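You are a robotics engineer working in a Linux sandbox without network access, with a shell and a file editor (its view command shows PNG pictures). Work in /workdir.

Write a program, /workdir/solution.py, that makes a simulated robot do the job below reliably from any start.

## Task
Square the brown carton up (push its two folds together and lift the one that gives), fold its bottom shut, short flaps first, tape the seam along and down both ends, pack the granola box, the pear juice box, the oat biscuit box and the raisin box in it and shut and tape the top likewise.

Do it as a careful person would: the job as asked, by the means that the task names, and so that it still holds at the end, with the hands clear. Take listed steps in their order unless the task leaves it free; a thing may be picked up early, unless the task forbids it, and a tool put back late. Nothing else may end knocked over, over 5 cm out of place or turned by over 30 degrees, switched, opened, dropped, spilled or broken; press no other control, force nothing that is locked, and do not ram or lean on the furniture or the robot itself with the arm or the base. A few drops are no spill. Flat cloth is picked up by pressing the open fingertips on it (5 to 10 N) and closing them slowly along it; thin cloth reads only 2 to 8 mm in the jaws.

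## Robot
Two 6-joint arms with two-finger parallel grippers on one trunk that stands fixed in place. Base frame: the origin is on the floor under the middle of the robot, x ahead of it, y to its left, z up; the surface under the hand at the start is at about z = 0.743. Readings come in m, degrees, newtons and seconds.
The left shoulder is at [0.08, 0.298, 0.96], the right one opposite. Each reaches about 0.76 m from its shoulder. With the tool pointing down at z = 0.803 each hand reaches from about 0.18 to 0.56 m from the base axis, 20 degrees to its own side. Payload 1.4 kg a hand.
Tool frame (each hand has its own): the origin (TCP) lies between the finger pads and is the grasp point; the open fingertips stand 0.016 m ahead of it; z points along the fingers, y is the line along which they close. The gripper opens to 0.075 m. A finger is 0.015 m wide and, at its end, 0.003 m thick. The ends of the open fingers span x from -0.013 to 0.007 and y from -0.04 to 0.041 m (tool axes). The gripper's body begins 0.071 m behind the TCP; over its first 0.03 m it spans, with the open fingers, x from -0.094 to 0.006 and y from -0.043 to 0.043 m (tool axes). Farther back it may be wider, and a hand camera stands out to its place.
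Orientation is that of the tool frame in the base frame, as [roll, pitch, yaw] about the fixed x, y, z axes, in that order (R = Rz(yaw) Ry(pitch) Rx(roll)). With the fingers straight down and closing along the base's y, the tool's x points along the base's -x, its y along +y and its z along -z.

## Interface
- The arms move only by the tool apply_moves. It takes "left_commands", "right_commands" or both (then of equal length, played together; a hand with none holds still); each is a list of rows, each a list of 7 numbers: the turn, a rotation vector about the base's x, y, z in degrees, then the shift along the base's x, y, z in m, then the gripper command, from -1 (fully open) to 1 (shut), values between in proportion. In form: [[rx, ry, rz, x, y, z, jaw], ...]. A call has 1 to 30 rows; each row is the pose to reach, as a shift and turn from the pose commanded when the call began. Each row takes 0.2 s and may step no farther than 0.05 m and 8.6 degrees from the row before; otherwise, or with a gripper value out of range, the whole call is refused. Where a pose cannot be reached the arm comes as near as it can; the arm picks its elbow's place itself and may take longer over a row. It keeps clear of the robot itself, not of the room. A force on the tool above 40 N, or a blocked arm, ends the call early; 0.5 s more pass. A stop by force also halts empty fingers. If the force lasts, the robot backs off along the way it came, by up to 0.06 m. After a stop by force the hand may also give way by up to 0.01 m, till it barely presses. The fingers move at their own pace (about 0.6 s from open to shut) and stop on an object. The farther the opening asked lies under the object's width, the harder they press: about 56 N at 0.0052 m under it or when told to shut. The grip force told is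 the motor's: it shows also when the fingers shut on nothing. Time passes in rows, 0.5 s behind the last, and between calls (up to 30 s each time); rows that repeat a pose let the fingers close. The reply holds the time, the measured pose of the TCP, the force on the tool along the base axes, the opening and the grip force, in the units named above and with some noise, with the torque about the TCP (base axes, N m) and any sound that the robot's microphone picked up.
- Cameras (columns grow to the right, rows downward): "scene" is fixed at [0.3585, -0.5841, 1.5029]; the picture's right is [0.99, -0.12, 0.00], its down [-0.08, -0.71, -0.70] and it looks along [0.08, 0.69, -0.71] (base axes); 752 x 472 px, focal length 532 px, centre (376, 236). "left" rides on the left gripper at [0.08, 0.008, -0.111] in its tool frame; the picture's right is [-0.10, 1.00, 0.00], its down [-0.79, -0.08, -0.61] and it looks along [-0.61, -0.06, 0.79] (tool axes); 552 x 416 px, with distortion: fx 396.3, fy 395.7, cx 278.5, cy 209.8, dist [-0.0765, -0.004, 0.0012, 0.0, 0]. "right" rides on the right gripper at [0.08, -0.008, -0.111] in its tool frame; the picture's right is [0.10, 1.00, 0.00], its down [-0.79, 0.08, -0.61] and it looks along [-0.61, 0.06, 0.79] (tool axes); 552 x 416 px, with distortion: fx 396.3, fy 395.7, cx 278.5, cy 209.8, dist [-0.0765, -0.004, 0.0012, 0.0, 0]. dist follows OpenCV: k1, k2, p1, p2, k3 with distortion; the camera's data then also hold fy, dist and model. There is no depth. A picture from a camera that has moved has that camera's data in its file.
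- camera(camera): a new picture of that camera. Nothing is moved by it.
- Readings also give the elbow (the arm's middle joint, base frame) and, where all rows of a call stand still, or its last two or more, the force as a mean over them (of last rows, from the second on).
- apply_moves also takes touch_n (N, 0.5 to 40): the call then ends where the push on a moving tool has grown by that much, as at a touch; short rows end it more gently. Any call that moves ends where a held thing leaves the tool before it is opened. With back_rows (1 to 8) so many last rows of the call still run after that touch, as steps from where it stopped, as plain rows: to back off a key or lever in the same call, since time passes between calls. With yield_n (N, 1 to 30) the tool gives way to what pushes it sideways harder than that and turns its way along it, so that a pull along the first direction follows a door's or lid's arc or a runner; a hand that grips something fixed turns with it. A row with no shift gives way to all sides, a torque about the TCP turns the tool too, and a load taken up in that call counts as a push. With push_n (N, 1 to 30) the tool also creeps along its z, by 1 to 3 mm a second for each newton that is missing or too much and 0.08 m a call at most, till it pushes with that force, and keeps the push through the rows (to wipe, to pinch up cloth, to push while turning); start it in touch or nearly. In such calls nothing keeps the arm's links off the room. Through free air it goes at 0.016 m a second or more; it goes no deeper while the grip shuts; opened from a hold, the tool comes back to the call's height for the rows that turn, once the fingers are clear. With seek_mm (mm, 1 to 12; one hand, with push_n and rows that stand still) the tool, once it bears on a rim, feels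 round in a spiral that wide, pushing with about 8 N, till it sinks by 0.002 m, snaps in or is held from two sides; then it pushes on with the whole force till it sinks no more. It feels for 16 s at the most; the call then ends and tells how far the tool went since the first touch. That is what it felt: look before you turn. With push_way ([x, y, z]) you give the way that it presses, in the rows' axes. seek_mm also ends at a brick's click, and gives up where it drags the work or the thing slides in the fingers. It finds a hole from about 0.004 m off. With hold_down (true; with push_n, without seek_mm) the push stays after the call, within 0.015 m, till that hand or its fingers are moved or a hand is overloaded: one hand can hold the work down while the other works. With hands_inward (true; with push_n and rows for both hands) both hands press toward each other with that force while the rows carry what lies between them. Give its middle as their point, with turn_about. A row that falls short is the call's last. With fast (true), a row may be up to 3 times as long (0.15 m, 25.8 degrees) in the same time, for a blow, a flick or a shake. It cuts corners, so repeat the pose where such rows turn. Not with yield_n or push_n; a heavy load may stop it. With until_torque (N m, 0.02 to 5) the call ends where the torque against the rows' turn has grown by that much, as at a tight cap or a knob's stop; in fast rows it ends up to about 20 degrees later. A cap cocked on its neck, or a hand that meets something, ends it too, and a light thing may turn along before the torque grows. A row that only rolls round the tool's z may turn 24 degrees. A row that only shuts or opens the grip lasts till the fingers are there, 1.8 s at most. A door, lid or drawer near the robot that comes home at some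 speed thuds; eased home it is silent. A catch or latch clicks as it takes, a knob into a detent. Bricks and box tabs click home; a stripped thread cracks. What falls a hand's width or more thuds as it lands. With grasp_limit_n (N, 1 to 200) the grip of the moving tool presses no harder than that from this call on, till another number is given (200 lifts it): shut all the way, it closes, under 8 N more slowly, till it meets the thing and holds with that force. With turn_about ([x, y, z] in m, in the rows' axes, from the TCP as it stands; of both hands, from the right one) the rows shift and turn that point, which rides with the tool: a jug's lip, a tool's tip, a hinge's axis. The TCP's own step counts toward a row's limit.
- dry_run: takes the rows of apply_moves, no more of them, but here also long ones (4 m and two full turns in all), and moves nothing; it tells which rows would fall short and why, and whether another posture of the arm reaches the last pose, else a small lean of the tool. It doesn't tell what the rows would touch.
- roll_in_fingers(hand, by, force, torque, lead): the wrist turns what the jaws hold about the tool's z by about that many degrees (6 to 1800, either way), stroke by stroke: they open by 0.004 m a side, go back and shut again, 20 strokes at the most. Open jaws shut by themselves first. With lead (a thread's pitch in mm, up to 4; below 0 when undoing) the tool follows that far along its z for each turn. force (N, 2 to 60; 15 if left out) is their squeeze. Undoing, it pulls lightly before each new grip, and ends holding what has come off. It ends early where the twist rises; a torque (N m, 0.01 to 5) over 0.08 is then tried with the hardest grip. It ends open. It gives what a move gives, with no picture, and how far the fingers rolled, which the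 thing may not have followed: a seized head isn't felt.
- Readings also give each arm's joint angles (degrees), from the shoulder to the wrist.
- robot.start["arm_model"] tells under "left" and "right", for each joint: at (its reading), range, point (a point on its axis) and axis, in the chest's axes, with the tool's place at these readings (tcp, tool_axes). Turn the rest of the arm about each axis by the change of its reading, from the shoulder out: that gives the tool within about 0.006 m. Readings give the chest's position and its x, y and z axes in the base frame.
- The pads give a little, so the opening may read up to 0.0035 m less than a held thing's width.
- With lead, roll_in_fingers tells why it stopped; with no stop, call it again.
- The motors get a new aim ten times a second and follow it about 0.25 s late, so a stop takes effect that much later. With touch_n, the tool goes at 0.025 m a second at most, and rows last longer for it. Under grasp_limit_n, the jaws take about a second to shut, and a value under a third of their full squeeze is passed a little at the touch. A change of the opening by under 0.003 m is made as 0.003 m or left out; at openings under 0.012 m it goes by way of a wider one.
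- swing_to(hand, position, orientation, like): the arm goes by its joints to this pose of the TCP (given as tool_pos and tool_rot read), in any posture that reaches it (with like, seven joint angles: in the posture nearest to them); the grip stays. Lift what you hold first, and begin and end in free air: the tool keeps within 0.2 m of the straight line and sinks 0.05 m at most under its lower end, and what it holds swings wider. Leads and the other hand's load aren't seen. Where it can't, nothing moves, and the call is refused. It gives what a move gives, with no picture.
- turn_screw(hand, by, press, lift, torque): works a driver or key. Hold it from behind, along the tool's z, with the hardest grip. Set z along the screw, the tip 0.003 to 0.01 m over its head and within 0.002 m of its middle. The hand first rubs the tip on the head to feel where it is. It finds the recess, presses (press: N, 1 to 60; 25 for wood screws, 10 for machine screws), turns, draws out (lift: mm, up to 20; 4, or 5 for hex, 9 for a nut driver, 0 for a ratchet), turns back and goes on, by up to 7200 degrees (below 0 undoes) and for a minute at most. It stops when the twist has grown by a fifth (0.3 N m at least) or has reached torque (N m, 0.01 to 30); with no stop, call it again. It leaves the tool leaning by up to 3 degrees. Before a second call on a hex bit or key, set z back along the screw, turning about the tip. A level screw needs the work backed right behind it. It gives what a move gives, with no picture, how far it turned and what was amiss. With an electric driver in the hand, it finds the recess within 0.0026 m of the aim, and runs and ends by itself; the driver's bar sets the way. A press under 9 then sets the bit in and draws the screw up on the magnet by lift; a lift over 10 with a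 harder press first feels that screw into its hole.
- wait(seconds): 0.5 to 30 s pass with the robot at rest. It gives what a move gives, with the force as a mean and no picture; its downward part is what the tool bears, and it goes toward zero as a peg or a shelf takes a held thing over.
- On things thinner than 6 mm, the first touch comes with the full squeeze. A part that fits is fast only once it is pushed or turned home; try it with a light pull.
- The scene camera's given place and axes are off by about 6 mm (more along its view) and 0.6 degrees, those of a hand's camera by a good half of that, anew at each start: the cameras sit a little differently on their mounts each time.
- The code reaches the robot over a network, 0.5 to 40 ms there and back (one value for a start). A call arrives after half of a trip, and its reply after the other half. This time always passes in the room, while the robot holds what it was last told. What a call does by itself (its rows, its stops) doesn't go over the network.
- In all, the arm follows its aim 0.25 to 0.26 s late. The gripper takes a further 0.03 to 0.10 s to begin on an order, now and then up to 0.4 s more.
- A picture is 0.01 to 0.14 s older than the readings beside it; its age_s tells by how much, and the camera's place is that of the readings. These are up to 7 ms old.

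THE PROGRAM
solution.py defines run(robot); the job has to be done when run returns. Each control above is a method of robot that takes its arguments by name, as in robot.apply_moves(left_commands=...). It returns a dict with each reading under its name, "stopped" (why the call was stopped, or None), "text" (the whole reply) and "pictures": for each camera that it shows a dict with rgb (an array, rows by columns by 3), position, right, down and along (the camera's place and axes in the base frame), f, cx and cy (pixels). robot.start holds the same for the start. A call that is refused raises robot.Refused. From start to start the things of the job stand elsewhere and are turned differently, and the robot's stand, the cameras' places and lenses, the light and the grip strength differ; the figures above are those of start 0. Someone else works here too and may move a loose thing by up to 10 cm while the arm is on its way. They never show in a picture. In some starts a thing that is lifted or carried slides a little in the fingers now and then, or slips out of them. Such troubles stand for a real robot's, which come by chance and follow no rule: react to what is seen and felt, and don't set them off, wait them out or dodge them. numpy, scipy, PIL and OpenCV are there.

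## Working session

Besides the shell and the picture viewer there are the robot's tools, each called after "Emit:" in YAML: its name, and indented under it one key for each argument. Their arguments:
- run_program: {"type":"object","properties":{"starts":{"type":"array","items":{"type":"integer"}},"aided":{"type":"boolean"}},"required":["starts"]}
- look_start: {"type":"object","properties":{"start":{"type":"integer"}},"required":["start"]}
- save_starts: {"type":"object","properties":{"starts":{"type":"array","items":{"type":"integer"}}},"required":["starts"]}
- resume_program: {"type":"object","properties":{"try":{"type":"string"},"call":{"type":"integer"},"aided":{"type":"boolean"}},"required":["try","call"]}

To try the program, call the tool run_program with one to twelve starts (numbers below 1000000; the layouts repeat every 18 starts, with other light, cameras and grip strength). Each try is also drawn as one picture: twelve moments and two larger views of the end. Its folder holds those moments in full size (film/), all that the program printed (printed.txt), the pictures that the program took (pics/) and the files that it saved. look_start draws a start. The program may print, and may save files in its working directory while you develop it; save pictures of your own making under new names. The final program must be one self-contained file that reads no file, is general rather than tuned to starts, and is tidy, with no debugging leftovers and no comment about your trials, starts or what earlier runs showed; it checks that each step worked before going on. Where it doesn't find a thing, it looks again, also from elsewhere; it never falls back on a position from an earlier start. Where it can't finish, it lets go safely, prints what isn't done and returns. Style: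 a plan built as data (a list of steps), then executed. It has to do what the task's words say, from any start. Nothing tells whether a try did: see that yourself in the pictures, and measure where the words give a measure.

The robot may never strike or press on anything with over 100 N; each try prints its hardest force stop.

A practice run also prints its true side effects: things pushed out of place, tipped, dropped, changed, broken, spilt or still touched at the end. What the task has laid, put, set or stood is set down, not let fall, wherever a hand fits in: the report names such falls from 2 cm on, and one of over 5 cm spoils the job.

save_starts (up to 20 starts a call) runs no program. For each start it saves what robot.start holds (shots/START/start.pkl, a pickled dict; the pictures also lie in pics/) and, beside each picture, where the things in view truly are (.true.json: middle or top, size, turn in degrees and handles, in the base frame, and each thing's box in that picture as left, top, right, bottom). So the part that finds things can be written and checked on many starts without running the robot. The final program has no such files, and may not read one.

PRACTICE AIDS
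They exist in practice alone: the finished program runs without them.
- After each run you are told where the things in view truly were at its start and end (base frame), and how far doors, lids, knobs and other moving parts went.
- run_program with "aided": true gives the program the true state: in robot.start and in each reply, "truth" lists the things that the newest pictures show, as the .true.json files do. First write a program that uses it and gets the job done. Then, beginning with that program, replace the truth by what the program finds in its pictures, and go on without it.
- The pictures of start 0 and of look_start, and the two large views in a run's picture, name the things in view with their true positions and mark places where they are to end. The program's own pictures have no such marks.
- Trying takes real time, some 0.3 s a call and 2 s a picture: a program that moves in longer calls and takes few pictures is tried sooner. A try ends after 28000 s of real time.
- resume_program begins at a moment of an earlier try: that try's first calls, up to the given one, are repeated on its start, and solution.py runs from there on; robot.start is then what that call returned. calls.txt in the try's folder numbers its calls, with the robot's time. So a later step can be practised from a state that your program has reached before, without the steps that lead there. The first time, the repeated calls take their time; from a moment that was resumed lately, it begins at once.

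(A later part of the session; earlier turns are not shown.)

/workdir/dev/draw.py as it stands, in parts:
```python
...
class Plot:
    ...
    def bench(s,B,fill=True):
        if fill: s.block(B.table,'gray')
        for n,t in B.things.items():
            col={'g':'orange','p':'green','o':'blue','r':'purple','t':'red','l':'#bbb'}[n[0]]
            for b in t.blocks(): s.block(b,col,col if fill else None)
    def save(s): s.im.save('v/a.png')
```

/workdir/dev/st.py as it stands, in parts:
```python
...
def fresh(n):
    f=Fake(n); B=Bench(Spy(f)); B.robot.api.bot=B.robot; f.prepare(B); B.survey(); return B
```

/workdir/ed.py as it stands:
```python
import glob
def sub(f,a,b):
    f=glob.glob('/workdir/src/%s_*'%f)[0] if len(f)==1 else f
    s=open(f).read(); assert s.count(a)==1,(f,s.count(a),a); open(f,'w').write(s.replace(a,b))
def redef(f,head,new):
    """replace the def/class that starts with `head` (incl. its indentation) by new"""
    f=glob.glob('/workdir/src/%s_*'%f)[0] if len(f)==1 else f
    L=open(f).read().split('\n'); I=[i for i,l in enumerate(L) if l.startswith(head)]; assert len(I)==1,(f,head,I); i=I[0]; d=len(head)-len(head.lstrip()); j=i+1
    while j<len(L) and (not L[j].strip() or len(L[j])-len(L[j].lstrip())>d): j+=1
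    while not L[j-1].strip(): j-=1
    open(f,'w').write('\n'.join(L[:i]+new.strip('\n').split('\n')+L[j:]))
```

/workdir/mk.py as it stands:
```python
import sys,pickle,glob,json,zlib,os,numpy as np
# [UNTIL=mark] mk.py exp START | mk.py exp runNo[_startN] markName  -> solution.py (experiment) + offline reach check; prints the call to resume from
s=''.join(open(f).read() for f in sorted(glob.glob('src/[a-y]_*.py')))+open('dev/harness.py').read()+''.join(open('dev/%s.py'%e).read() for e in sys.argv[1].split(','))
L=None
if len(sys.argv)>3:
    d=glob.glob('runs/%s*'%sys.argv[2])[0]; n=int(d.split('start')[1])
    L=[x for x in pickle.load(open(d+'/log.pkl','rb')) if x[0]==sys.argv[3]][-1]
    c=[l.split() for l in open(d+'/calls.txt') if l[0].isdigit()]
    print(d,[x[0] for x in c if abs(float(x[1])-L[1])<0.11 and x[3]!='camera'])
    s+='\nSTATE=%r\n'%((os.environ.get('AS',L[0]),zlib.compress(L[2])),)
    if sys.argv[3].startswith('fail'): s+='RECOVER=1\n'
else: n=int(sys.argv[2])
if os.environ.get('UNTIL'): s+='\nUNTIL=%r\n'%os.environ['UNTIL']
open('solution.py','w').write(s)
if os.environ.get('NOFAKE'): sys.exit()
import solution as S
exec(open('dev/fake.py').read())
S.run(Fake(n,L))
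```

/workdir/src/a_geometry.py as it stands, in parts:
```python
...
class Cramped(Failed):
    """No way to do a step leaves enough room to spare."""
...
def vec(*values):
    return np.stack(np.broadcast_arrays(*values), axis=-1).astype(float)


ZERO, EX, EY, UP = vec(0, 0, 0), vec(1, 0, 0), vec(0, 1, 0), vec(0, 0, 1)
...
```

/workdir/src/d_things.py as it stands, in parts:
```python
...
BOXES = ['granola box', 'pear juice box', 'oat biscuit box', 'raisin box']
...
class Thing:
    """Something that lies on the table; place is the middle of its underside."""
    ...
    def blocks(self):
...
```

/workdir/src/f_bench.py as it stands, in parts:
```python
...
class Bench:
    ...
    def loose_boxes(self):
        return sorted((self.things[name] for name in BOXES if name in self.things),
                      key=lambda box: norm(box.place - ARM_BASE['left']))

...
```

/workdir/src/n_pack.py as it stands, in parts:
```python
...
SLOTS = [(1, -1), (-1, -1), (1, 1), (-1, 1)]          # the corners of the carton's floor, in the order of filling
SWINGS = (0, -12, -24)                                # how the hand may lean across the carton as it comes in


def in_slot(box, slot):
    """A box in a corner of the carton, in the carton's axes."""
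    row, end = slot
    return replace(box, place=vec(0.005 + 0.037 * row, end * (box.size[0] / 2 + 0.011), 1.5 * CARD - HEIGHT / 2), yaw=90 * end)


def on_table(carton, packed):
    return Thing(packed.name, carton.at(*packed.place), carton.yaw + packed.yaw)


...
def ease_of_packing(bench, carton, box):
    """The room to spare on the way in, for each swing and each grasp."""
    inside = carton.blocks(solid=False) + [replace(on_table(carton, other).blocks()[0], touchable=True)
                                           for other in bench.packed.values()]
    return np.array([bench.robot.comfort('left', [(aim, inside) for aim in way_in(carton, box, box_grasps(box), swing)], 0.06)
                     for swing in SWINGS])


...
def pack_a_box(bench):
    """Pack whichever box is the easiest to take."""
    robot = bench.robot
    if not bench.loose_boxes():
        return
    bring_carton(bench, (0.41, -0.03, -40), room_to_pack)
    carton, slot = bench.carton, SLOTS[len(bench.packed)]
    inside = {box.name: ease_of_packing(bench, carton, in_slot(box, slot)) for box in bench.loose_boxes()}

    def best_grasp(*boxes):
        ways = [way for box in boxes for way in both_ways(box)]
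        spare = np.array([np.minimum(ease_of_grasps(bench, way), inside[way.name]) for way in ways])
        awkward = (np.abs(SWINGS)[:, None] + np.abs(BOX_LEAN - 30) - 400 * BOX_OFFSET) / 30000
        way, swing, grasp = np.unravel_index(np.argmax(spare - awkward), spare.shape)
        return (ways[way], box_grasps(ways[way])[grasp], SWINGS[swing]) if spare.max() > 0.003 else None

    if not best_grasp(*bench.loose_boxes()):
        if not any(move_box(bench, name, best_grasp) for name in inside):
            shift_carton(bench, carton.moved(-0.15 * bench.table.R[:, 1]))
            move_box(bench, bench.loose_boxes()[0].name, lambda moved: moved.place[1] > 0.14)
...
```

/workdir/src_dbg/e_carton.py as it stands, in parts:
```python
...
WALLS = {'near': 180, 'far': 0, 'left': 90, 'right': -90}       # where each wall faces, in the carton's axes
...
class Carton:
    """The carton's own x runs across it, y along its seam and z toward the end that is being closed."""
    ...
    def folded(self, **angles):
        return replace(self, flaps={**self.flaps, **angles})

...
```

View /workdir/runs/142_start248/film.png

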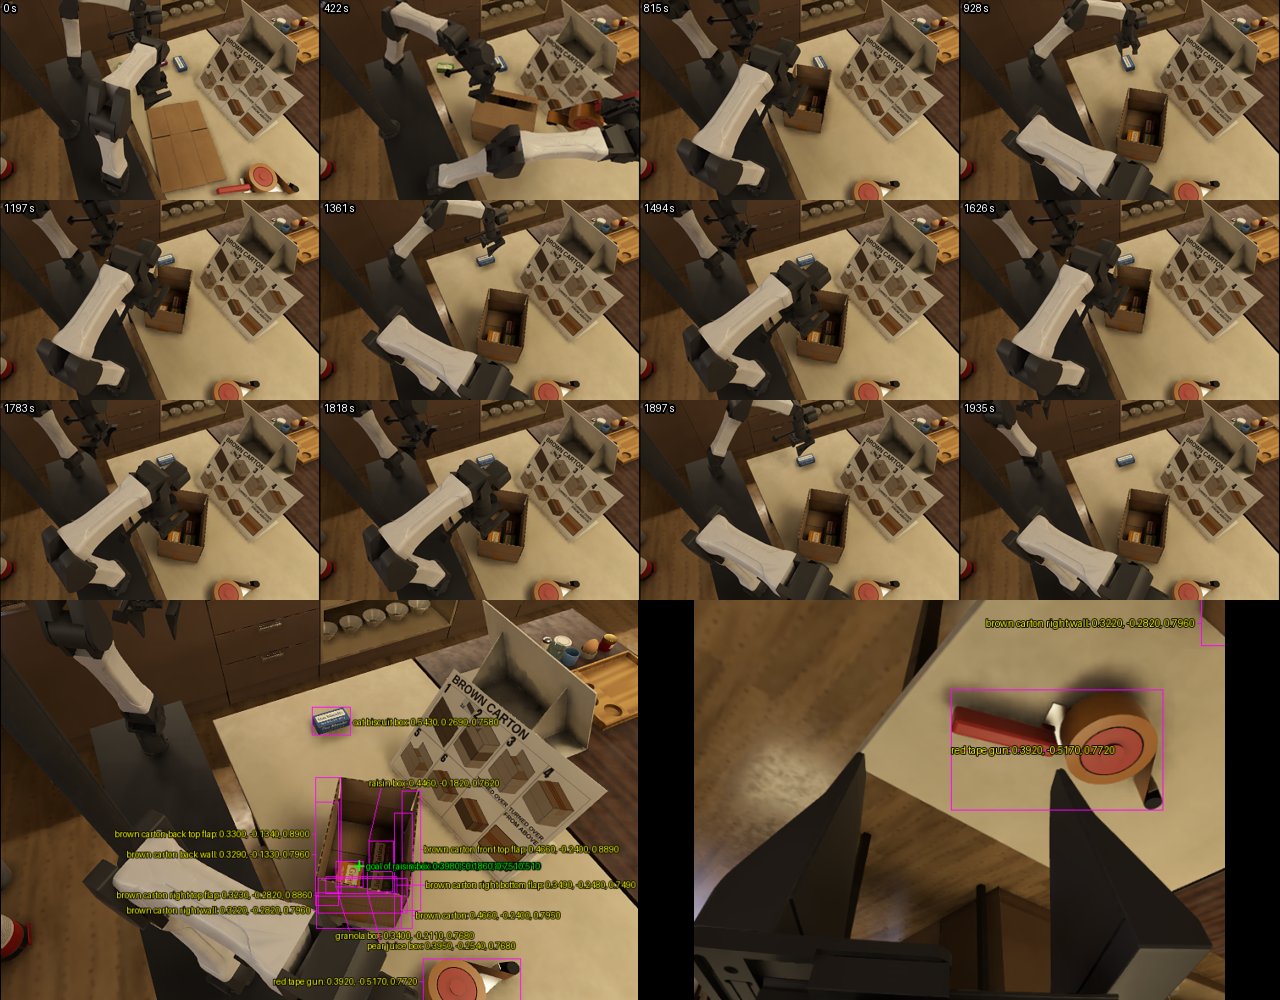

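```bash
cd /workdir && cat dev/st.py; cat src/m_station.py; sed -n 1,75p src/e_carton.py
```

```text
import pickle,glob,solution as S
from solution import *
exec(open('dev/fake.py').read())
def state(run,name):
    d=glob.glob('runs/%s*'%run)[0]; n=int(d.split('start')[1]); L=[x for x in pickle.load(open(d+'/log.pkl','rb')) if x[0]==name][-1]
    f=Fake(n,L); B=Bench(f); St,T=pickle.loads(L[2]); old=thaw(St)
    for h in SIDE: vars(B.robot.arms[h]).update(vars(old.robot.arms[h]))
    vars(old.eyes).setdefault('faults',B.eyes.faults); del old.robot; vars(B).update(vars(old)); f.prepare(B); return B,T
exec(open('dev/draw.py').read())
VAR=sorted([n for n in pickle.load(open('dev/maps.pkl','rb')) if n!=24],key=lambda n:(n%18,n))
def fresh(n):
    f=Fake(n); B=Bench(Spy(f)); B.robot.api.bot=B.robot; f.prepare(B); B.survey(); return B


# ---------------------------------------------------------------- making room for a piece of work

SEARCHED = (-5, 4.1), (-5, 6.1), (-3, 3.1)         # how many steps in x, y and yaw a station may lie from the usual one


def choose_station(bench, usual, room_for, stuck, step=1.0):
    """Where a piece of work is best done, and a test for whether a box hinders it there.

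    usual is the (x, y, yaw) that suits the arms; room_for(bench, carton) gives the room that the work has to spare;
    stuck names the boxes for which there is no other place.
    """
    carton, bare = bench.carton, bench.imagined(*(bench.things[name] for name in stuck))

    def hinders(station, spare, box, *others):
        gaps = [distance_to(box.blocks(), carton.toward(station, k, k).outline() + 0.02 * UP).min() for k in np.linspace(0, 1, 5)]
        return (min(gaps) < min(0.02, gaps[0] - 0.002)
                or room_for(bench.imagined(box, *others), station) < min(0.8 * spare, 0.012))

    options = [(0.08 + math.hypot(x, y) + (abs(turn) + turn ** 2 / 10) / 400,
                replace(carton, place=vec(usual[0] + x, usual[1] + y, bench.z), yaw=usual[2] + turn))
               for x, y, turn in vec(*combinations(*(np.arange(*span, step) for span in SEARCHED))) * (0.03, 0.04, 10)]
    least, best = math.inf, None
    for cost, station in [(0.0, carton)] + sorted(options, key=lambda option: option[0]):
        if cost > least or (free := bare.free_round(station) + 0.01 * (station is carton)) < 0.012:
            continue
        spare = room_for(bare, station)
        cost += 2500 * max(0.0, 0.018 - spare) ** 2 + 10 * max(0.0, 0.02 - free)
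        if spare > 0 and cost < least:
            test = functools.partial(hinders, station, spare)
            cost += 100 * max(0.0, HOLDABLE - two_tip_hold(bare, [station], 90)[0]) * (station is not carton)
            cost += sum(0.4 if box.name in stuck else 0.07 for box in filter(test, bench.loose_boxes()))
            if cost < least:
                least, best = cost, (station, test)
    if least > 0.7 and step == 1:
        return choose_station(bench, usual, room_for, stuck, 0.5)
    if best is None:
        raise Cramped('there is no place on the table for this work')
    return best


def clear_station(bench, usual, room_for, stuck=()):
    """Choose where to do a piece of work, and clear away the boxes that hinder it there.

    Boxes on the right go at once, while the carton is flat: later it would shut them off from the left hand.
    """
    def harmless(box):
        return box.name in stuck or not hinders(box, *staying)

    def also_on_the_left(box):
        return box.place[1] > 0.07 and not hinders(box, *staying)

    (station, hinders), staying = choose_station(bench, usual, room_for, stuck), []
    for name in [box.name for box in sorted(bench.loose_boxes(), key=hinders)]:
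        wishes = [also_on_the_left] * bench.carton.flat + [harmless]
        if not any(suits(bench.things[name]) or move_box(bench, name, suits) for suits in wishes):
            return clear_station(bench, usual, room_for, (*stuck, name))
        staying.append(bench.things[name])
    return station


def bring_carton(bench, usual, room_for):
    """Bring the carton to where a piece of work can be done."""
    station = clear_station(bench, usual, room_for)
    wanted = min(0.005, room_for(bench, station) / 2)
    for shifts in itertools.count():
        near = miss_between(bench.carton, station) < 0.03
        if room_for(bench, bench.carton) > (0.0 if shifts > 3 else wanted if near else 0.012) and (near or shifts):
            return
        if shifts > 4:
            raise Cramped('the carton does not get to where there is room')
        (carry_by_flap if bench.carton.shears else shift_carton)(bench, station)


# ---------------------------------------------------------------- the carton

WALLS = {'near': 180, 'far': 0, 'left': 90, 'right': -90}       # where each wall faces, in the carton's axes
LONG_FLAPS = ('near', 'far')
FOLDED_FLAT = -88.0


@dataclass
class Carton:
    """The carton's own x runs across it, y along its seam and z toward the end that is being closed."""
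    place: np.ndarray             # on the table, under the middle of its body
    yaw: float = 0.0              # 0 with the seam running from the robot's right to its left
    tip: float = -90.0            # 0 with that end up, -90 with it toward the robot, -180 with it down
    skew: float = FOLDED_FLAT     # 0 when it is square
    based: bool = False           # whether the other end is taped shut
    flaps: dict = field(default_factory=lambda: dict.fromkeys(WALLS, 0.0))     # 0 open, 90 shut

    @property
    def flat(self):
        return bool(self.skew < -80)

    @property
    def shears(self):
        return not (self.tip or self.based or min(self.flaps[name] for name in SIDE) > 70)

    @property
    def R(self):
        return Rz(self.yaw) @ Ry(self.tip)

    @property
    def centre(self):
        below = HEIGHT / 2 + (CARD / 2 if self.based and self.tip >= -90 else FLAP)
        across = WIDTH / 2 * cos(self.skew) + CARD / 2
        return self.place + UP * (below * abs(cos(self.tip)) + across * abs(sin(self.tip)))

    def at(self, x, y, z):
        return self.centre + turned(self.R, vec(x, y, z))

    def moved(self, by):
        return replace(self, place=self.place + by)

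    def folded(self, **angles):
        return replace(self, flaps={**self.flaps, **angles})

    def shut(self):
        return self.folded(**dict.fromkeys(WALLS, 90.0))

    def sprung(self):
        """With the long flaps as they stand when nothing holds them down."""
        return self.folded(**{name: min(self.flaps[name], 55.0) for name in LONG_FLAPS})

    def toward(self, goal, shift, turn):
        return replace(self, place=self.place + (goal.place - self.place) * shift,
                       yaw=self.yaw + (goal.yaw - self.yaw) * turn, tip=self.tip + (goal.tip - self.tip) * turn)

    def wall(self, name):
        """In the carton's axes: a wall's middle, its normal, half its breadth, and the way to its upper crease."""
        if name in LONG_FLAPS:
            side = cos(WALLS[name])
            return side * WIDTH / 2 * Rz(self.skew)[:, 0], side * EX, LENGTH / 2 * EY, HEIGHT / 2 * UP
        along, out, _ = Rz(self.skew).T
        return SIDE[name] * LENGTH / 2 * EY, SIDE[name] * out, WIDTH / 2 * along, (HEIGHT / 2 - CARD) * UP

    def on_flap(self, name, angle, radius, along=0.0):
        """A point on the outside of a flap that stands at an angle, and the flap's normal."""
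        middle, out, half, up = self.wall(name)
        normal = out * cos(angle) + UP * sin(angle)
        local = middle + up + unit(half) * along + (UP * cos(angle) - out * sin(angle)) * radius + normal * CARD / 2
        return self.centre + self.R @ local, self.R @ normal

    def panels(self):
        """For each wall: itself, its flap at the end being closed, and its other flap."""
        parts = []
```

```bash
cd /workdir && NOFAKE=1 python3 mk.py p 14 && cat > dev/t.py <<'EOF'
exec(open('dev/st.py').read())
B=fresh(14); B.robot.arms['left'].opening=0.075
print({n:Thing(n,ZERO,0).size for n in BOXES})
def ins(c,order,k):
    B.packed={n:in_slot(Thing(n,ZERO,0),s) for n,s in zip(order[:k],SLOTS)}
    return ease_of_packing(B,c,in_slot(Thing(order[k],ZERO,0),SLOTS[k])).max()
G,P,O,R=BOXES
for pose in [(0.41,-0.03,-40,0),(0.42,-0.04,-36,0),(0.40,-0.02,-44,0),(0.41,-0.03,-40,2),(0.41,-0.03,-40,-2),(0.41,-0.03,-40,4),(0.41,-0.03,-40,-4),(0.43,-0.05,-40,0)]:
    c=Carton(vec(pose[0],pose[1],B.z),pose[2],0.0,pose[3],True)
    print(pose,[['%.1f'%(1000*ins(c,o,k)) for k in range(4)] for o in ((P,G,R,O),(P,G,O,R),(O,R,P,G),(O,R,G,P))])
for f in WALLS:
    c=Carton(vec(.41,-.03,B.z),-40,0.0,0,True).folded(**{f:8})
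    print(f,[['%.1f'%(1000*ins(c,o,k)) for k in range(4)] for o in ((P,G,R,O),(P,G,O,R),(O,R,P,G))])
EOF
python3 -c "exec(open('dev/t.py').read())"; sed -n 99,148p src/f_bench.py
```

```text
{'granola box': array([0.095, 0.055, 0.036]), 'pear juice box': array([0.09 , 0.05 , 0.036]), 'oat biscuit box': array([0.1  , 0.052, 0.03 ]), 'raisin box': array([0.07 , 0.048, 0.024])}
(0.41, -0.03, -40, 0) [['12.2', '10.2', '9.8', '7.5'], ['12.2', '10.2', '10.3', '7.4'], ['12.9', '8.6', '12.2', '9.2'], ['12.9', '8.6', '12.0', '9.1']]
(0.42, -0.04, -36, 0) [['13.2', '10.2', '9.1', '7.2'], ['13.2', '10.2', '8.9', '7.2'], ['12.9', '10.0', '11.6', '8.8'], ['12.9', '10.0', '12.0', '8.8']]
(0.4, -0.02, -44, 0) [['12.2', '9.7', '11.0', '8.2'], ['12.2', '9.7', '11.9', '8.0'], ['11.3', '7.7', '12.2', '10.1'], ['11.3', '7.7', '12.2', '9.5']]
(0.41, -0.03, -40, 2) [['11.5', '10.1', '9.7', '7.4'], ['11.5', '10.1', '10.3', '7.3'], ['12.1', '8.5', '11.5', '9.1'], ['12.1', '8.5', '12.6', '9.1']]
(0.41, -0.03, -40, -2) [['11.7', '10.1', '9.4', '7.4'], ['11.7', '10.1', '10.3', '7.3'], ['12.3', '8.5', '11.5', '9.1'], ['12.3', '8.5', '11.3', '8.8']]
(0.41, -0.03, -40, 4) [['10.8', '10.0', '9.3', '7.3'], ['10.8', '10.0', '10.1', '7.0'], ['11.3', '8.4', '10.8', '9.0'], ['11.3', '8.4', '13.1', '8.9']]
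(0.41, -0.03, -40, -4) [['12.1', '10.0', '9.3', '7.3'], ['12.1', '10.0', '10.1', '7.2'], ['11.6', '8.4', '10.8', '9.0'], ['11.6', '8.4', '10.6', '8.3']]
(0.43, -0.05, -40, 0) [['12.2', '10.2', '9.7', '7.4'], ['12.2', '10.2', '10.2', '7.3'], ['12.9', '8.6', '12.2', '9.1'], ['12.9', '8.6', '12.0', '9.1']]
near [['10.2', '1.0', '9.8', '-0.4'], ['10.2', '1.0', '8.9', '-0.1'], ['8.9', '-0.1', '9.6', '1.0']]
far [['9.8', '1.0', '2.3', '-0.4'], ['9.8', '1.0', '2.8', '-0.5'], ['5.6', '-0.5', '8.2', '-0.6']]
left [['10.2', '9.6', '7.0', '6.9'], ['10.2', '9.6', '7.4', '6.7'], ['8.4', '7.3', '9.6', '7.3']]
right [['11.2', '9.0', '7.2', '7.0'], ['11.2', '9.0', '7.2', '6.8'], ['8.5', '7.4', '7.1', '8.5']]
    def fit_carton(self, views, guess, doubt):
        if not guess.flat:
            return guess.fitted(views, doubt, self.eyes.doubt(views))
        (flat,), fit = self.eyes.fit_things(views, [Thing(FLAT, guess.place, guess.yaw - 90)], doubt[:2])
        return replace(guess, place=flat.place, yaw=flat.yaw + 90), fit

    def glance(self, doubt, guesses=None, flaps=()):
        """Find the carton in pictures taken from where the hands are; the flaps named may stand at any angle."""
        def best(attempts, credit=1.0):
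            for attempt in attempts:
                carton, fit = self.fit_carton(views, *attempt)
                results.append((credit * fit.evidence * fit.support, carton, fit))
            return max(results, key=lambda result: result[0])[1:]

        views, results = [self.view(camera) for camera in CAMERAS], []
        guesses = (guesses or [self.carton]) + ([] if self.last_seen.tip == self.carton.tip else [self.last_seen])
        carton, fit = best((guess, doubt) for guess in guesses)
        for reach, guess in itertools.product((0.07, 0.15), {guess.tip: guess for guess in guesses[::-1]}.values()):
            if fit.support < (0.62 if carton.flat else 0.5):
                carton, fit = best((replace(guess.moved(reach * vec(x, y, 0)), yaw=guess.yaw + 20 * turn), (0.025, 10, *doubt[2:]))
                                   for x, y, turn in itertools.product((-1, 0, 1), repeat=3))
        for name in flaps:
            carton, fit = best([(carton.folded(**{name: angle}), (0.004, 1, 1, 5)) for angle in np.arange(-15.0, 91, 15)], 0.96)
        if fit.support < 0.38:
            raise Failed('the carton does not look as expected')
        self.carton = self.last_seen = replace(carton, place=carton.place * LEVEL + self.z * UP)
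        for view, error in zip(views, fit.errors):
            view.correct(error)
        return views, fit

    def look(self, doubt=(0.02, 6, 2, 6), guesses=None, flaps=()):
        """Draw both hands back and find the carton."""
        self.robot.travel(self.obstacles(), FULL_OPENING, **{hand: self.lookout(hand, self.carton.centre) for hand in SIDE})
        return self.glance(doubt, guesses, flaps)

    def spot(self, name, views):
        """Whether a thing is found in some pictures."""
        known = self.things[name]
        for view in views:
            view.ignore(self.carton.panels()[:0 if self.carton.flat else None])
        thing = self.eyes.locate(views, known, self.z)
        if thing:
            self.things[name] = replace(thing, place=thing.place * LEVEL + self.z * UP,
                                        yaw=known.yaw + wrap(thing.yaw - known.yaw, 360 if name == GUN else 180))
        return thing is not None

    def search(self, name):
        """Whether a thing is found anywhere on the table."""
        self.things[name] = replace(self.things[name], tumbled=True)
        return self.spot(name, self.tour(self.obstacles(name)))
```

```bash
cd /workdir && cat > dev/t.py <<'EOF'
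import glob,re,numpy as np
A=[]
for f in sorted(glob.glob('runs/1[0-3]*/out.txt')):
    s=open(f).read()
    if 'mark flip' not in s or 'mark pack4' not in s: continue
    s=s[s.index('mark flip'):s.index('mark pack4')]
    a=[list(map(int,m)) for m in re.findall(r'skew (-?\d+) n(-?\d+) f(-?\d+) l(-?\d+) r(-?\d+) sup',s)]
    tr=set(re.findall(r'\b[fblr]t=(-?\d+)',s))
    A+=a; a=np.array(a)
    if a[:,1:3].max()>2 or tr: print(f[5:-8],'max',a.max(0),'min',a.min(0),'true',tr)
A=np.array(A); print(len(A),A.mean(0).round(1),A.std(0).round(1),np.percentile(A,[1,99],axis=0))
EOF
python3 -c "exec(open('dev/t.py').read())"; sed -n 76,114p src/e_carton.py
```

```text
101_start11 max [0 3 1 1 1] min [0 2 0 0 1] true set()
101_start15 max [0 3 1 2 1] min [0 1 0 0 0] true set()
101_start21 max [0 4 0 1 3] min [0 3 0 0 3] true set()
101_start23 max [0 3 0 1 1] min [0 1 0 1 1] true set()
101_start25 max [1 3 1 3 1] min [0 2 1 2 0] true set()
109_start106 max [ 1  3  1 -1  1] min [ 0  1 -1 -1  1] true set()
109_start37 max [0 6 1 2 2] min [ 0 -1  1  1  0] true set()
109_start38 max [0 5 0 2 2] min [0 2 0 2 0] true set()
109_start41 max [0 4 1 3 1] min [0 3 0 2 0] true set()
109_start43 max [0 4 1 2 2] min [0 1 0 2 1] true set()
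109_start50 max [0 4 1 2 3] min [ 0  3  0 -1  2] true set()
109_start53 max [0 4 1 2 2] min [0 1 0 1 0] true set()
119_start209 max [1 5 1 2 1] min [0 4 0 1 1] true set()
119_start212 max [1 4 2 2 4] min [0 3 0 1 2] true set()
119_start213 max [0 4 1 1 2] min [-1  0  0 -1  1] true set()
119_start214 max [0 5 0 0 4] min [ 0  4 -1 -2  3] true set()
119_start215 max [0 4 0 1 2] min [ 0  2  0 -2  1] true set()
119_start216 max [0 4 1 2 1] min [ 0  2 -1  1 -1] true set()
119_start217 max [0 5 0 0 4] min [ 0  3  0 -4  2] true set()
119_start89 max [0 3 1 1 2] min [ 0  1  0 -1  1] true set()
122_start11 max [1 7 1 1 1] min [0 3 0 0 0] true set()
122_start209 max [0 5 1 2 2] min [0 3 0 1 1] true set()
122_start212 max [0 5 1 1 4] min [ 0  4  0 -1  3] true set()
122_start218 max [0 3 1 1 2] min [0 1 0 0 1] true set()
122_start219 max [0 5 0 2 0] min [ 0  2  0 -1  0] true set()
122_start220 max [1 3 1 1 2] min [ 0  1  0 -2  1] true set()
122_start222 max [0 3 1 2 2] min [0 1 1 1 1] true set()
122_start224 max [0 5 0 2 3] min [-1  1  0  0  1] true set()
134_start1144 max [1 3 2 1 2] min [0 1 1 0 1] true set()
134_start2050 max [0 3 0 2 1] min [0 2 0 1 1] true set()
134_start209 max [0 4 1 2 2] min [0 2 0 1 0] true set()
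135_start2011 max [1 3 0 2 0] min [1 1 0 1 0] true set()
135_start215 max [1 4 0 1 2] min [ 0  3  0 -1  1] true set()
250 [0.1 2.5 0.5 1.  1.3] [0.4 1.3 0.6 1.1 1.2] [[ 0.   -0.51 -1.   -2.   -1.  ]
 [ 1.    5.51  2.    3.    4.  ]]
        for name, angle in self.flaps.items():
            middle, out, half, up = self.wall(name)
            crease = half - 0.003 * unit(half)
            parts += [panel(middle - half - up, 2 * half, 2 * up),
                      panel(middle - crease + up, 2 * crease, FLAP * (UP * cos(angle) - out * sin(angle))),
                      panel(middle - crease - up, 2 * crease, -FLAP * (out if self.based else UP))]
        return self.centre + np.array(parts) @ self.R.T

    def blocks(self, solid=True):
        if self.flat:
            return [replace(Thing(FLAT, self.place, self.yaw - 90).blocks()[0], touchable=True)]
        blocks = [Block(self.centre, self.R, vec(WIDTH * cos(self.skew), LENGTH, HEIGHT), True)] if solid else []
        for a, b, c, d in self.panels():
            x, y = unit(b - a), unit(d - a)
            blocks.append(Block((a + c) / 2, np.array([x, y, np.cross(x, y)]).T, vec(norm(b - a), norm(d - a), CARD), True))
        return blocks

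    def half_extent(self):
        """Half the size of its footprint, across and along the seam."""
        across = HEIGHT / 2 + FLAP if self.tip == -90 else WIDTH / 2
        return vec(across, LENGTH / 2 + WIDTH / 2 * abs(sin(self.skew)), 0)

    def footprint(self):
        return Block(self.place, Rz(self.yaw), 2 * self.half_extent() + UP)

    def outline(self):
        x, y = combinations(np.linspace(-1, 1, 7), np.linspace(-1, 1, 11))
        return self.place + turned(Rz(self.yaw), vec(x, y, 0) * self.half_extent())

    def fitted(self, views, doubt, view_doubt):
        """The carton moved and folded to where its edges are seen; doubt is for place, yaw, skew and flaps."""
        def changed(x):
            return replace(self, place=self.place + x[:3], yaw=self.yaw + x[3], skew=self.skew + x[4],
                           flaps={name: angle + by for (name, angle), by in zip(self.flaps.items(), x[5:])})

        place, yaw, skew, flaps = doubt
        fit = fit_model(views, lambda x: changed(x).panels(), np.zeros(9), [place, place, 0.002, yaw, skew] + [flaps] * 4,
                        view_doubt, lambda tones: looks_like('card', tones))
        return changed(fit.values), fit
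```

```bash
cd /workdir && python3 - <<'EOF'
exec(open('ed.py').read())
sub('n','''SWINGS = (0, -12, -24)                                # how the hand may lean across the carton as it comes in
''','''SWINGS = (0, -12, -24)                                # how the hand may lean across the carton as it comes in
UPRIGHT = 8                                           # the cameras cannot tell a flap that leans less from an upright one
''')
sub('n','''    inside = carton.blocks(solid=False) + [replace(on_table(carton, other).blocks()[0], touchable=True)
''','''    carton = carton.folded(**{name: 0.0 for name, angle in carton.flaps.items() if abs(angle) < UPRIGHT})
    inside = carton.blocks(solid=False) + [replace(on_table(carton, other).blocks()[0], touchable=True)
''')
sub('n','''in_slot(box, slot)) for box in bench.loose_boxes()}

''','''in_slot(box, slot)) for box in bench.loose_boxes()}
    if max(map(np.max, inside.values())) <= 0.003:
        raise Cramped('there is no room for the hand in the carton')

''')
EOF
tail -32 runs/142_start239/calls.txt | awk '{printf "%s:%s:%s ", $1,$2,$4} END{print ""}';  ls runs/142_start239/pics/*.png | sort -t/ -k4 -n | tail -25 | xargs -n1 basename | tr '\n' ' '
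```

```text
742:1343.5:apply_moves 743:1347.0:apply_moves 744:1353.9:apply_moves 745:1357.8:apply_moves 746:1358.7:apply_moves 747:1361.4:apply_moves 748:1362.8:apply_moves 749:1364.1:apply_moves 750:1370.7:apply_moves 751:1371.4:apply_moves 752:1371.4:camera 753:1371.4:camera 754:1371.4:camera 755:1378.0:apply_moves 756:1381.4:apply_moves 757:1383.0:apply_moves 758:1383.0:camera 759:1383.0:camera 760:1383.0:camera 761:1389.6:apply_moves 762:1393.0:apply_moves 763:1394.3:apply_moves 764:1394.4:camera 765:1394.4:camera 766:1394.4:camera 767:1401.0:apply_moves 768:1404.4:apply_moves 769:1405.8:apply_moves 770:1405.8:camera 771:1405.8:camera 772:1405.8:camera 773:1414.4:apply_moves 
711_left.png 712_right.png 713_scene.png 731_left.png 732_right.png 733_scene.png 736_right.png 737_scene.png 740_right.png 741_scene.png 751_left.png 752_right.png 753_scene.png 790_left.png 791_right.png 792_scene.png 796_left.png 797_right.png 798_scene.png 802_left.png 803_right.png 804_scene.png 808_left.png 809_right.png 810_scene.png 
```

View /workdir/runs/142_start239/film.png

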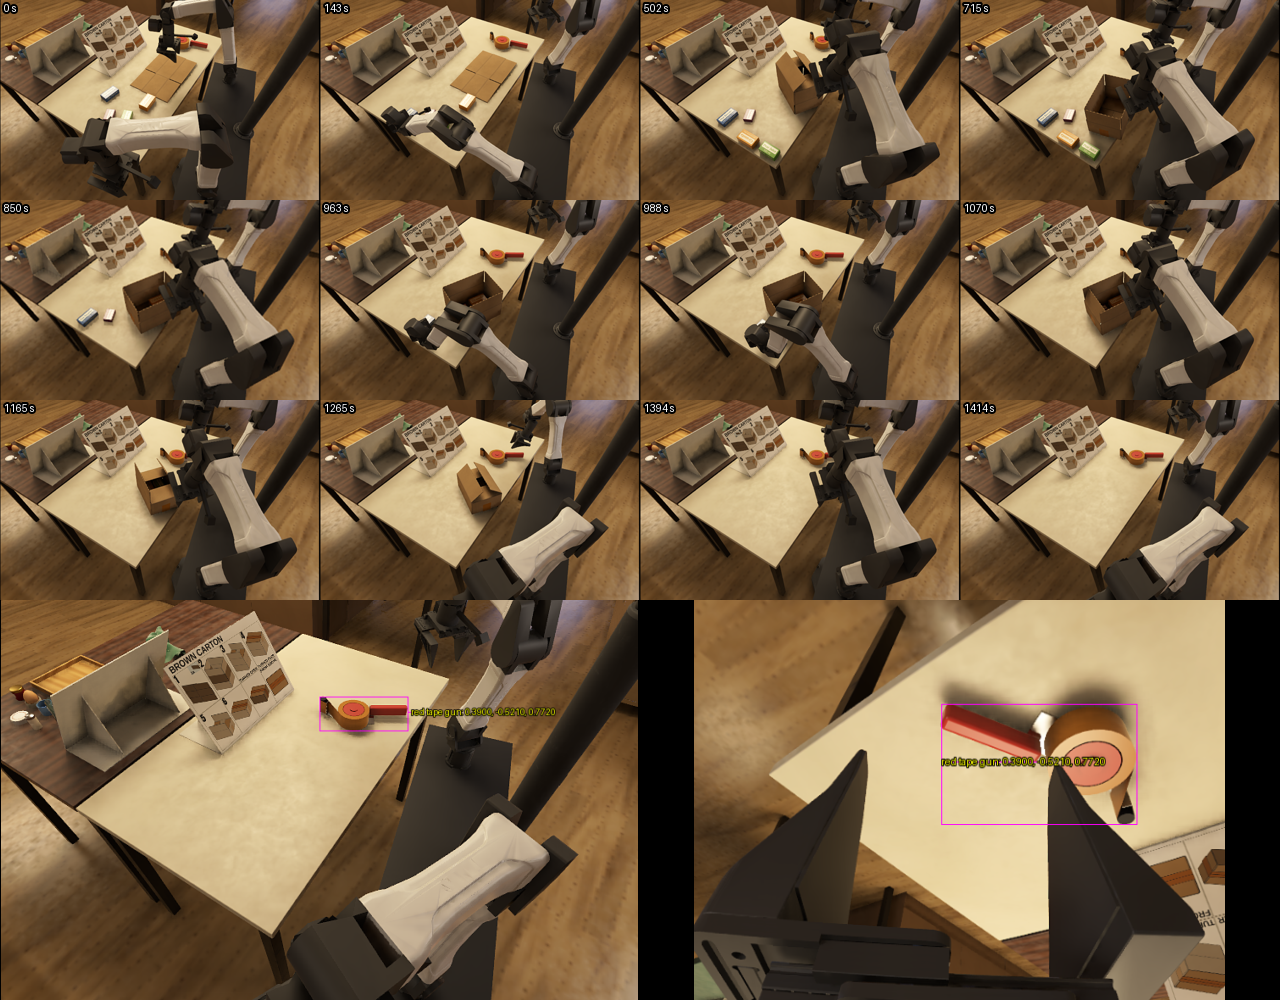

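```bash
cd /workdir && sed -n '/^71[0-9] /,/^752 /p' runs/142_start239/calls.txt | cut -c1-200 | awk '{$3="";$4=""; printf "%s| ", $0}'; python3 - <<'EOF'
from PIL import Image
d='runs/142_start239/pics/'
F=['751_left','752_right','753_scene','790_left','791_right','792_scene']
M=Image.new('RGB',(1500,700))
for k,f in enumerate(F): M.paste(Image.open(d+f+'.png').convert('RGB').point(lambda x:255*(x/255)**.7).resize((500,350)),(k%3*500,k//3*350))
M.save('v/a.png')
EOF
```

```text
710 1289.5  | 711 1292.0  | 712 1294.3  | 713 1295.3  | 714 1295.3  | 715 1295.3  | 716 1295.3  | 717 1298.5  | 718 1299.5  | 719 1301.2  | 720 1302.9  | 721 1304.2  | 722 1305.8  | 723 1307.3  | 724 1308.4  | 725 1309.3  | 726 1311.0  | 727 1312.8  | 728 1314.5  | 729 1316.6  | 730 1321.1  | 731 1323.4  | 732 1325.3  | 733 1327.1  | 734 1328.7  | 735 1332.8  | 736 1333.9  | 737 1335.4  | 738 1337.0  | 739 1338.5  | 740 1340.2  | 741 1341.7  | 742 1343.5  | 743 1347.0  | 744 1353.9  | 745 1357.8  | 746 1358.7  | 747 1361.4  | 748 1362.8  | 749 1364.1  | 750 1370.7  | 751 1371.4  | 752 1371.4  | 
```

View /workdir/v/a.png

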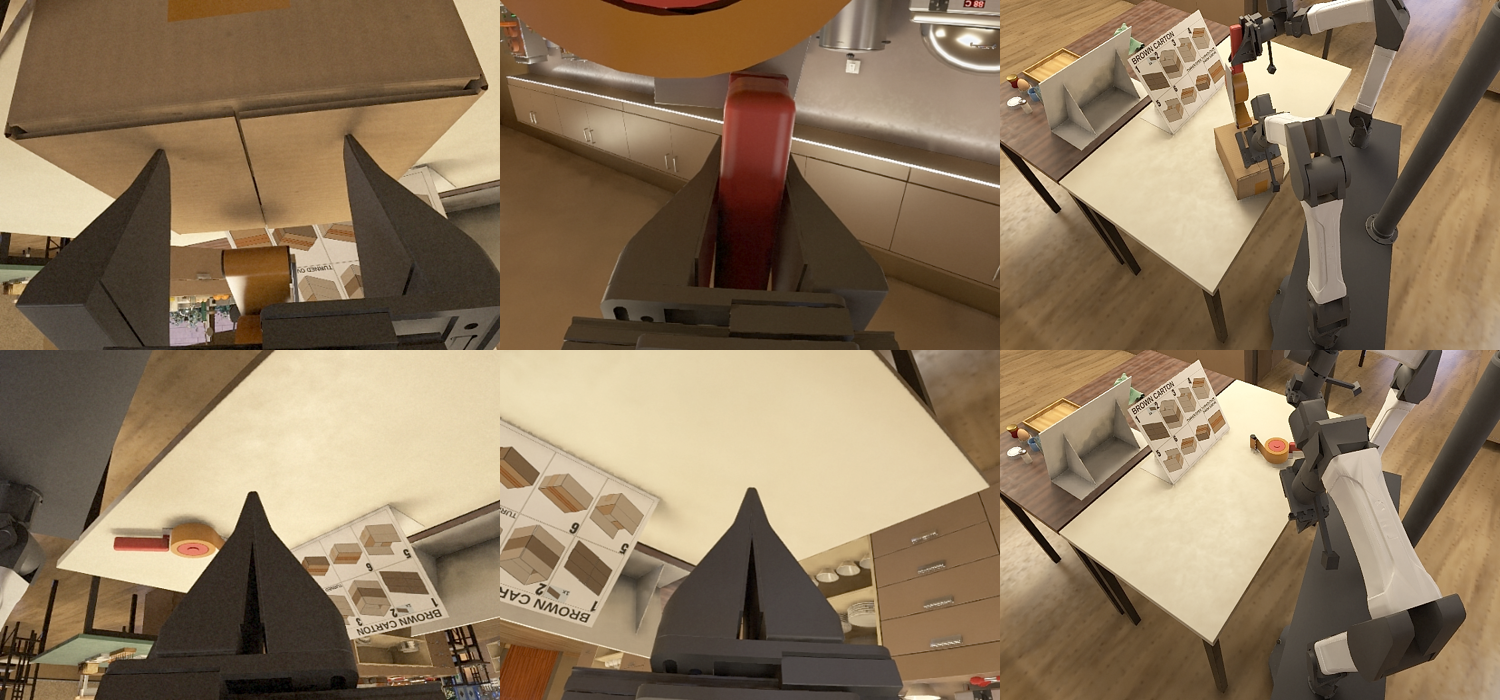

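```bash
cd /workdir && sed -n 1,84p src/f_bench.py; cat dev/probe.py
```

```text
# ---------------------------------------------------------------- the bench: what is where

NOMINAL_TABLE = 0.74
CAMERAS = ('left', 'right', 'scene')
# The stops of a look round: where the left and the right arm point, and how far the wrists are bent down.
TOUR = [(50, 45, 85), (20, 15, 85), (-10, -20, 85), (-35, -55, 85), (-60, -85, 85), (35, -120, 86),
        (15, -55, 62), (-20, -10, 62), (-42, 30, 85)]


class Bench:
    """The robot, its eyes and what they have found."""

    def __init__(self, api):
        self.robot, self.eyes = Robot(api), Eyes()
        self.things, self.table, self.carton, self.gun_home = {}, None, None, None
        self.z = NOMINAL_TABLE
        self.last_seen = None                      # the carton as the latest pictures showed it
        self.held = {}                             # for a thing in the jaws: the hand and its grasp
        self.strip_laid = False                    # whether a strip of tape is on and has yet to be looked over
        self.packed = {}                           # the boxes in the carton, in the carton's axes

    def imagined(self, *boxes):
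        """A copy to try things out on, with no boxes on the table but those given."""
        bench = copy.copy(self)
        bench.robot = copy.copy(self.robot)
        bench.robot.arms = {hand: copy.copy(arm) for hand, arm in self.robot.arms.items()}
        bench.things = {thing.name: thing for thing in (*self.things.values(), *boxes)
                        if thing.name not in BOXES or any(thing is box for box in boxes)}
        return bench

    def loose_boxes(self):
        return sorted((self.things[name] for name in BOXES if name in self.things),
                      key=lambda box: norm(box.place - ARM_BASE['left']))

    def from_edge(self, points):
        """How far inside the table's outline points lie."""
        return np.min(self.table.size[:2] / 2 - np.abs((points - self.table.centre) @ self.table.R)[..., :2], axis=-1)

    def free_round(self, carton, on_table=True):
        """How far a carton stays from the things on the table and from toppling off it."""
        feet = carton.place + turned(Rz(carton.yaw), direction(np.arange(0, 360, 90)) * vec(0.07, carton.half_extent()[1], 0))
        return min(self.from_edge(feet).min() + 0.01 if on_table else 1.0,
                   distance_to(self.surroundings()[1:], carton.outline() + 0.02 * UP).min())

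    def surroundings(self, *without):
        """Blocks for the table and the things on it, apart from the carton."""
        top = Block(vec(0.5, 0, self.z - 0.25), np.eye(3), vec(3, 3, 0.5), touchable=True)
        return [top] + [block for name, thing in self.things.items() if name not in without for block in thing.blocks()]

    def obstacles(self, *without):
        carton = self.carton.blocks() if self.carton else []
        return self.surroundings(*without) + [replace(block, touchable=False) for block in carton]

    def view(self, camera):
        robot = self.robot
        balls = [np.c_[arm.balls(arm.q)[:2]] for hand, arm in robot.arms.items() if hand != camera]
        hand = (inverse(camera, *robot.reading(camera))[0], robot.opening(camera)) if camera in SIDE else ()
        view = View(camera, robot.picture(camera), np.vstack(balls), *hand)
        view.tones -= self.eyes.white[camera]
        self.eyes.adjust(view)
        return view

    def lookout(self, hand, target, aside=0.0):
        """A pose high above the table from which a hand's camera sees the target past its fingers."""
        azimuth = heading(target - ARM_BASE[hand]) + aside
        arm = self.robot.arms[hand]
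        aims = arm.aim_at(really(hand, vec(azimuth, -15, np.arange(72, 114, 3), 85, 0, 0), arm.offsets))
        sight = unit(target - aims.p - aims.R @ CAMERA)
        return aims[np.argmax(np.sum(sight * (aims.R @ vec(-0.48, 0, 0.88)), axis=-1))]

    def resting(self, hand):
        return self.lookout(hand, vec(0.3, 0.65 * SIDE[hand], self.z))

    def tour(self, obstacles):
        """Pictures of the whole table, each time from slightly different places."""
        robot, views, aside = self.robot, [], self.robot.random.uniform(-5, 5)
        for stop, (*azimuths, wrist) in enumerate(TOUR):
            robot.travel(obstacles, 0.0, **{hand: robot.arms[hand].aim_at(vec(azimuth + aside, -8, 103, wrist, 0, 0))
                                            for hand, azimuth in zip(SIDE, azimuths)})
            views += [self.view(camera) for camera in (SIDE if stop % 4 else CAMERAS)]
        return views

def run(robot):
    open('out.txt','w').write(robot.start['text'])
    for c in ('scene','left','right'): robot.camera(camera=c)
```

```bash
cd /workdir && cp dev/probe.py solution.py
```

```text
(no output)
```

Emit:
resume_program:
  try: "142_start239"
  call: 741
  aided: true

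```text
start 239: the program ran to its end; ended at 1342 s after 3 calls; force stops 0; side effects: bp carton front top is still touched; bp gun is still touched; picture: runs/143_start239/film.png
truly, at the start (base frame, m): brown carton middle [0.464, -0.256, 0.745], turned -101.0 degrees; granola box middle [0.457, -0.068, 0.761], turned -99.0 degrees; brown carton inside top [0.42, -0.248, 0.832], turned -101.0 degrees; pear juice box middle [0.517, 0.076, 0.761], turned 100.0 degrees; oat biscuit box middle [0.692, -0.052, 0.758], turned -109.0 degrees; raisin box middle [0.614, 0.085, 0.755], turned 103.0 degrees; brown carton front bottom flap middle [0.372, -0.239, 0.745], turned to 0.0 degrees (shut 90.0, open 0.0); brown carton left bottom flap middle [0.382, -0.205, 0.752], turned to 0.0 degrees (shut 90.0, open 0.0); brown carton left wall middle [0.47, -0.222, 0.752], turned to 2.0 degrees (shut 90.0, open 0.0); brown carton back bottom flap middle [0.34, -0.406, 0.755], turned to 0.0 degrees (shut 90.0, open 0.0); brown carton back wall middle [0.433, -0.423, 0.755], turned to 178.0 degrees (shut 90.0, open 0.0); brown carton left top flap middle [0.559, -0.238, 0.752], turned to 0.0 degrees (shut 90.0, open 0.0); brown carton front top flap middle [0.556, -0.274, 0.745], turned to 0.0 degrees (shut 90.0, open 0.0); brown carton back top flap middle [0.525, -0.44, 0.755], turned to 0.0 degrees (shut 90.0, open 0.0)
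truly, at the end (base frame, m): brown carton middle [0.487, -0.097, 0.796], turned -46.0 degrees; brown carton front top flap middle [0.456, -0.127, 0.846], turned to 90.0 degrees (shut 90.0, open 0.0); red tape gun middle [0.272, 0.047, 0.953], turned -54.0 degrees; brown carton left top flap middle [0.37, -0.1, 0.842], turned to 89.9 degrees (shut 90.0, open 0.0); brown carton left wall middle [0.341, -0.069, 0.796], turned to 89.6 degrees (shut 90.0, open 0.0); brown carton front bottom flap middle [0.456, -0.127, 0.745], turned to 90.0 degrees (shut 90.0, open 0.0); brown carton back top flap middle [0.393, -0.187, 0.846], turned to 90.2 degrees (shut 90.0, open 0.0)
truly, parts that move: brown carton front bottom flap turns from 90 (shut) to 0 (open) degrees: 0 at the start, -3.1 to 90.3 on the way, 90 at the end; brown carton left bottom flap turns from 90 (shut) to 0 (open) degrees: 0 at the start, -1.4 to 107 on the way, 89.7 at the end; brown carton left wall turns from 90 (shut) to 0 (open) degrees: 2 at the start, 2 to 135 on the way, 89.6 at the end; brown carton back bottom flap turns from 90 (shut) to 0 (open) degrees: 0 at the start, -7.6 to 90.3 on the way, 90 at the end; brown carton back wall turns from 90 (shut) to 0 (open) degrees: 178 at the start, 45 to 178 on the way, 90.4 at the end; brown carton left top flap turns from 90 (shut) to 0 (open) degrees: 0 at the start, 0 to 106.4 on the way, 89.9 at the end; brown carton front top flap turns from 90 (shut) to 0 (open) degrees: 0 at the start, -7.9 to 90.3 on the way, 90 at the end; brown carton back top flap turns from 90 (shut) to 0 (open) degrees: 0 at the start, -0.7 to 90.3 on the way, 90.2 at the end
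```

Emit:
resume_program:
  try: "142_start239"
  call: 744
  aided: true

```text
start 239: the program ran to its end; ended at 1354 s after 3 calls; force stops 0; side effects: bp gun is still touched; picture: runs/144_start239/film.png
truly, at the start (base frame, m): brown carton middle [0.464, -0.256, 0.745], turned -101.0 degrees; granola box middle [0.457, -0.068, 0.761], turned -99.0 degrees; brown carton inside top [0.42, -0.248, 0.832], turned -101.0 degrees; pear juice box middle [0.517, 0.076, 0.761], turned 100.0 degrees; oat biscuit box middle [0.692, -0.052, 0.758], turned -109.0 degrees; raisin box middle [0.614, 0.085, 0.755], turned 103.0 degrees; brown carton front bottom flap middle [0.372, -0.239, 0.745], turned to 0.0 degrees (shut 90.0, open 0.0); brown carton left bottom flap middle [0.382, -0.205, 0.752], turned to 0.0 degrees (shut 90.0, open 0.0); brown carton left wall middle [0.47, -0.222, 0.752], turned to 2.0 degrees (shut 90.0, open 0.0); brown carton back bottom flap middle [0.34, -0.406, 0.755], turned to 0.0 degrees (shut 90.0, open 0.0); brown carton back wall middle [0.433, -0.423, 0.755], turned to 178.0 degrees (shut 90.0, open 0.0); brown carton left top flap middle [0.559, -0.238, 0.752], turned to 0.0 degrees (shut 90.0, open 0.0); brown carton front top flap middle [0.556, -0.274, 0.745], turned to 0.0 degrees (shut 90.0, open 0.0); brown carton back top flap middle [0.525, -0.44, 0.755], turned to 0.0 degrees (shut 90.0, open 0.0)
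truly, at the end (base frame, m): red tape gun middle [0.626, -0.328, 0.988], turned 56.0 degrees; leaflet middle [0.821, -0.41, 0.876], turned -101.0 degrees
truly, parts that move: brown carton front bottom flap turns from 90 (shut) to 0 (open) degrees: 0 at the start, 0 to 0 on the way, 0 at the end; brown carton left bottom flap turns from 90 (shut) to 0 (open) degrees: 0 at the start, 0 to 0 on the way, 0 at the end; brown carton left wall turns from 90 (shut) to 0 (open) degrees: 2 at the start, 2 to 89.6 on the way, 89.6 at the end; brown carton back bottom flap turns from 90 (shut) to 0 (open) degrees: 0 at the start, 0 to 0 on the way, 0 at the end; brown carton back wall turns from 90 (shut) to 0 (open) degrees: 178 at the start, 178 to 178 on the way, 178 at the end; brown carton left top flap turns from 90 (shut) to 0 (open) degrees: 0 at the start, 0 to 89.9 on the way, 89.9 at the end; brown carton front top flap turns from 90 (shut) to 0 (open) degrees: 0 at the start, 0 to 90 on the way, 90 at the end; brown carton back top flap turns from 90 (shut) to 0 (open) degrees: 0 at the start, 0 to 90.2 on the way, 90.2 at the end
```

```bash
cd /workdir && for r in 143 144; do grep -v "^chest\|torque\|elbow" runs/${r}_start239/out.txt | tr '\n' ';' | cut -c1-900; echo; ls runs/${r}_start239/film runs/${r}_start239/pics | tr '\n' ' '; done; python3 - <<'EOF'
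from PIL import Image
import glob
M=Image.new('RGB',(1500,700))
for j,r in enumerate((143,144)):
    for k,c in enumerate(('left','right','scene')):
        f=sorted(glob.glob('runs/%d_start239/pics/*_%s.png'%(r,c)))[-1]
        M.paste(Image.open(f).convert('RGB').point(lambda x:255*(x/255)**.7).resize((500,350)),(k*500,j*350))
M.save('v/a.png')
EOF
```

```text
time_s: 1341.7;left_tool_pos: [0.441, -0.0552, 0.8556];left_tool_rot: [-114.7, 16.5, 156.0];left_wrist_force: [-0.5, 0.9, 18.7];left_opening: 0.0;left_grip_force: 38.1;left_joint angles: [26.1, 61.1, 0.0, 62.0, 36.2, 25.4, 4.6];right_tool_pos: [0.2255, 0.107, 0.9919];right_tool_rot: [-110.3, 41.9, -66.0];right_wrist_force: [0.6, -5.3, -5.0];right_opening: 0.0218;right_grip_force: 54.3;right_joint angles: [85.7, 7.4, 0.0, 127.4, -23.2, 135.6, -30.3];right joints allow a turn about the tool's z of: [150.0, -80.0];

runs/143_start239/film: 00_0s.png 01_71s.png 02_108s.png 03_151s.png 04_211s.png 05_312s.png 06_495s.png 07_682s.png 08_895s.png 09_1047s.png 10_1229s.png 11_1342s.png  runs/143_start239/pics: 799_scene.json 799_scene.png 800_left.json 800_left.png 801_right.json 801_right.png time_s: 1353.9;left_tool_pos: [0.2646, 0.276, 1.0803];left_tool_rot: [179.9, 17.0, 173.7];left_wrist_force: [1.4, -1.9, 2.0];left_opening: 0.075;left_grip_force: 0.0;left_joint angles: [6.8, -15.4, 0.0, 93.7, 84.7, 90.2, 0.5];right_tool_pos: [0.6084, -0.3791, 1.0494];right_tool_rot: [112.2, 15.5, 64.7];right_wrist_force: [-5.9, -0.4, -6.5];right_opening: 0.0218;right_grip_force: 54.3;right_joint angles: [-5.2, 14.9, 0.0, 103.6, -4.9, 114.3, 83.5];right joints allow a turn about the tool's z of: [30.0, -200.0];

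runs/144_start239/film: 00_1340s.png 01_1340s.png 02_1340s.png 03_1354s.png 04_1354s.png 05_1354s.png 06_1354s.png 07_1354s.png 08_1354s.png 09_1354s.png 10_1354s.png 11_1354s.png  runs/144_start239/pics: 803_scene.json 803_scene.png 804_left.json 804_left.png 805_right.json 805_right.png 
```

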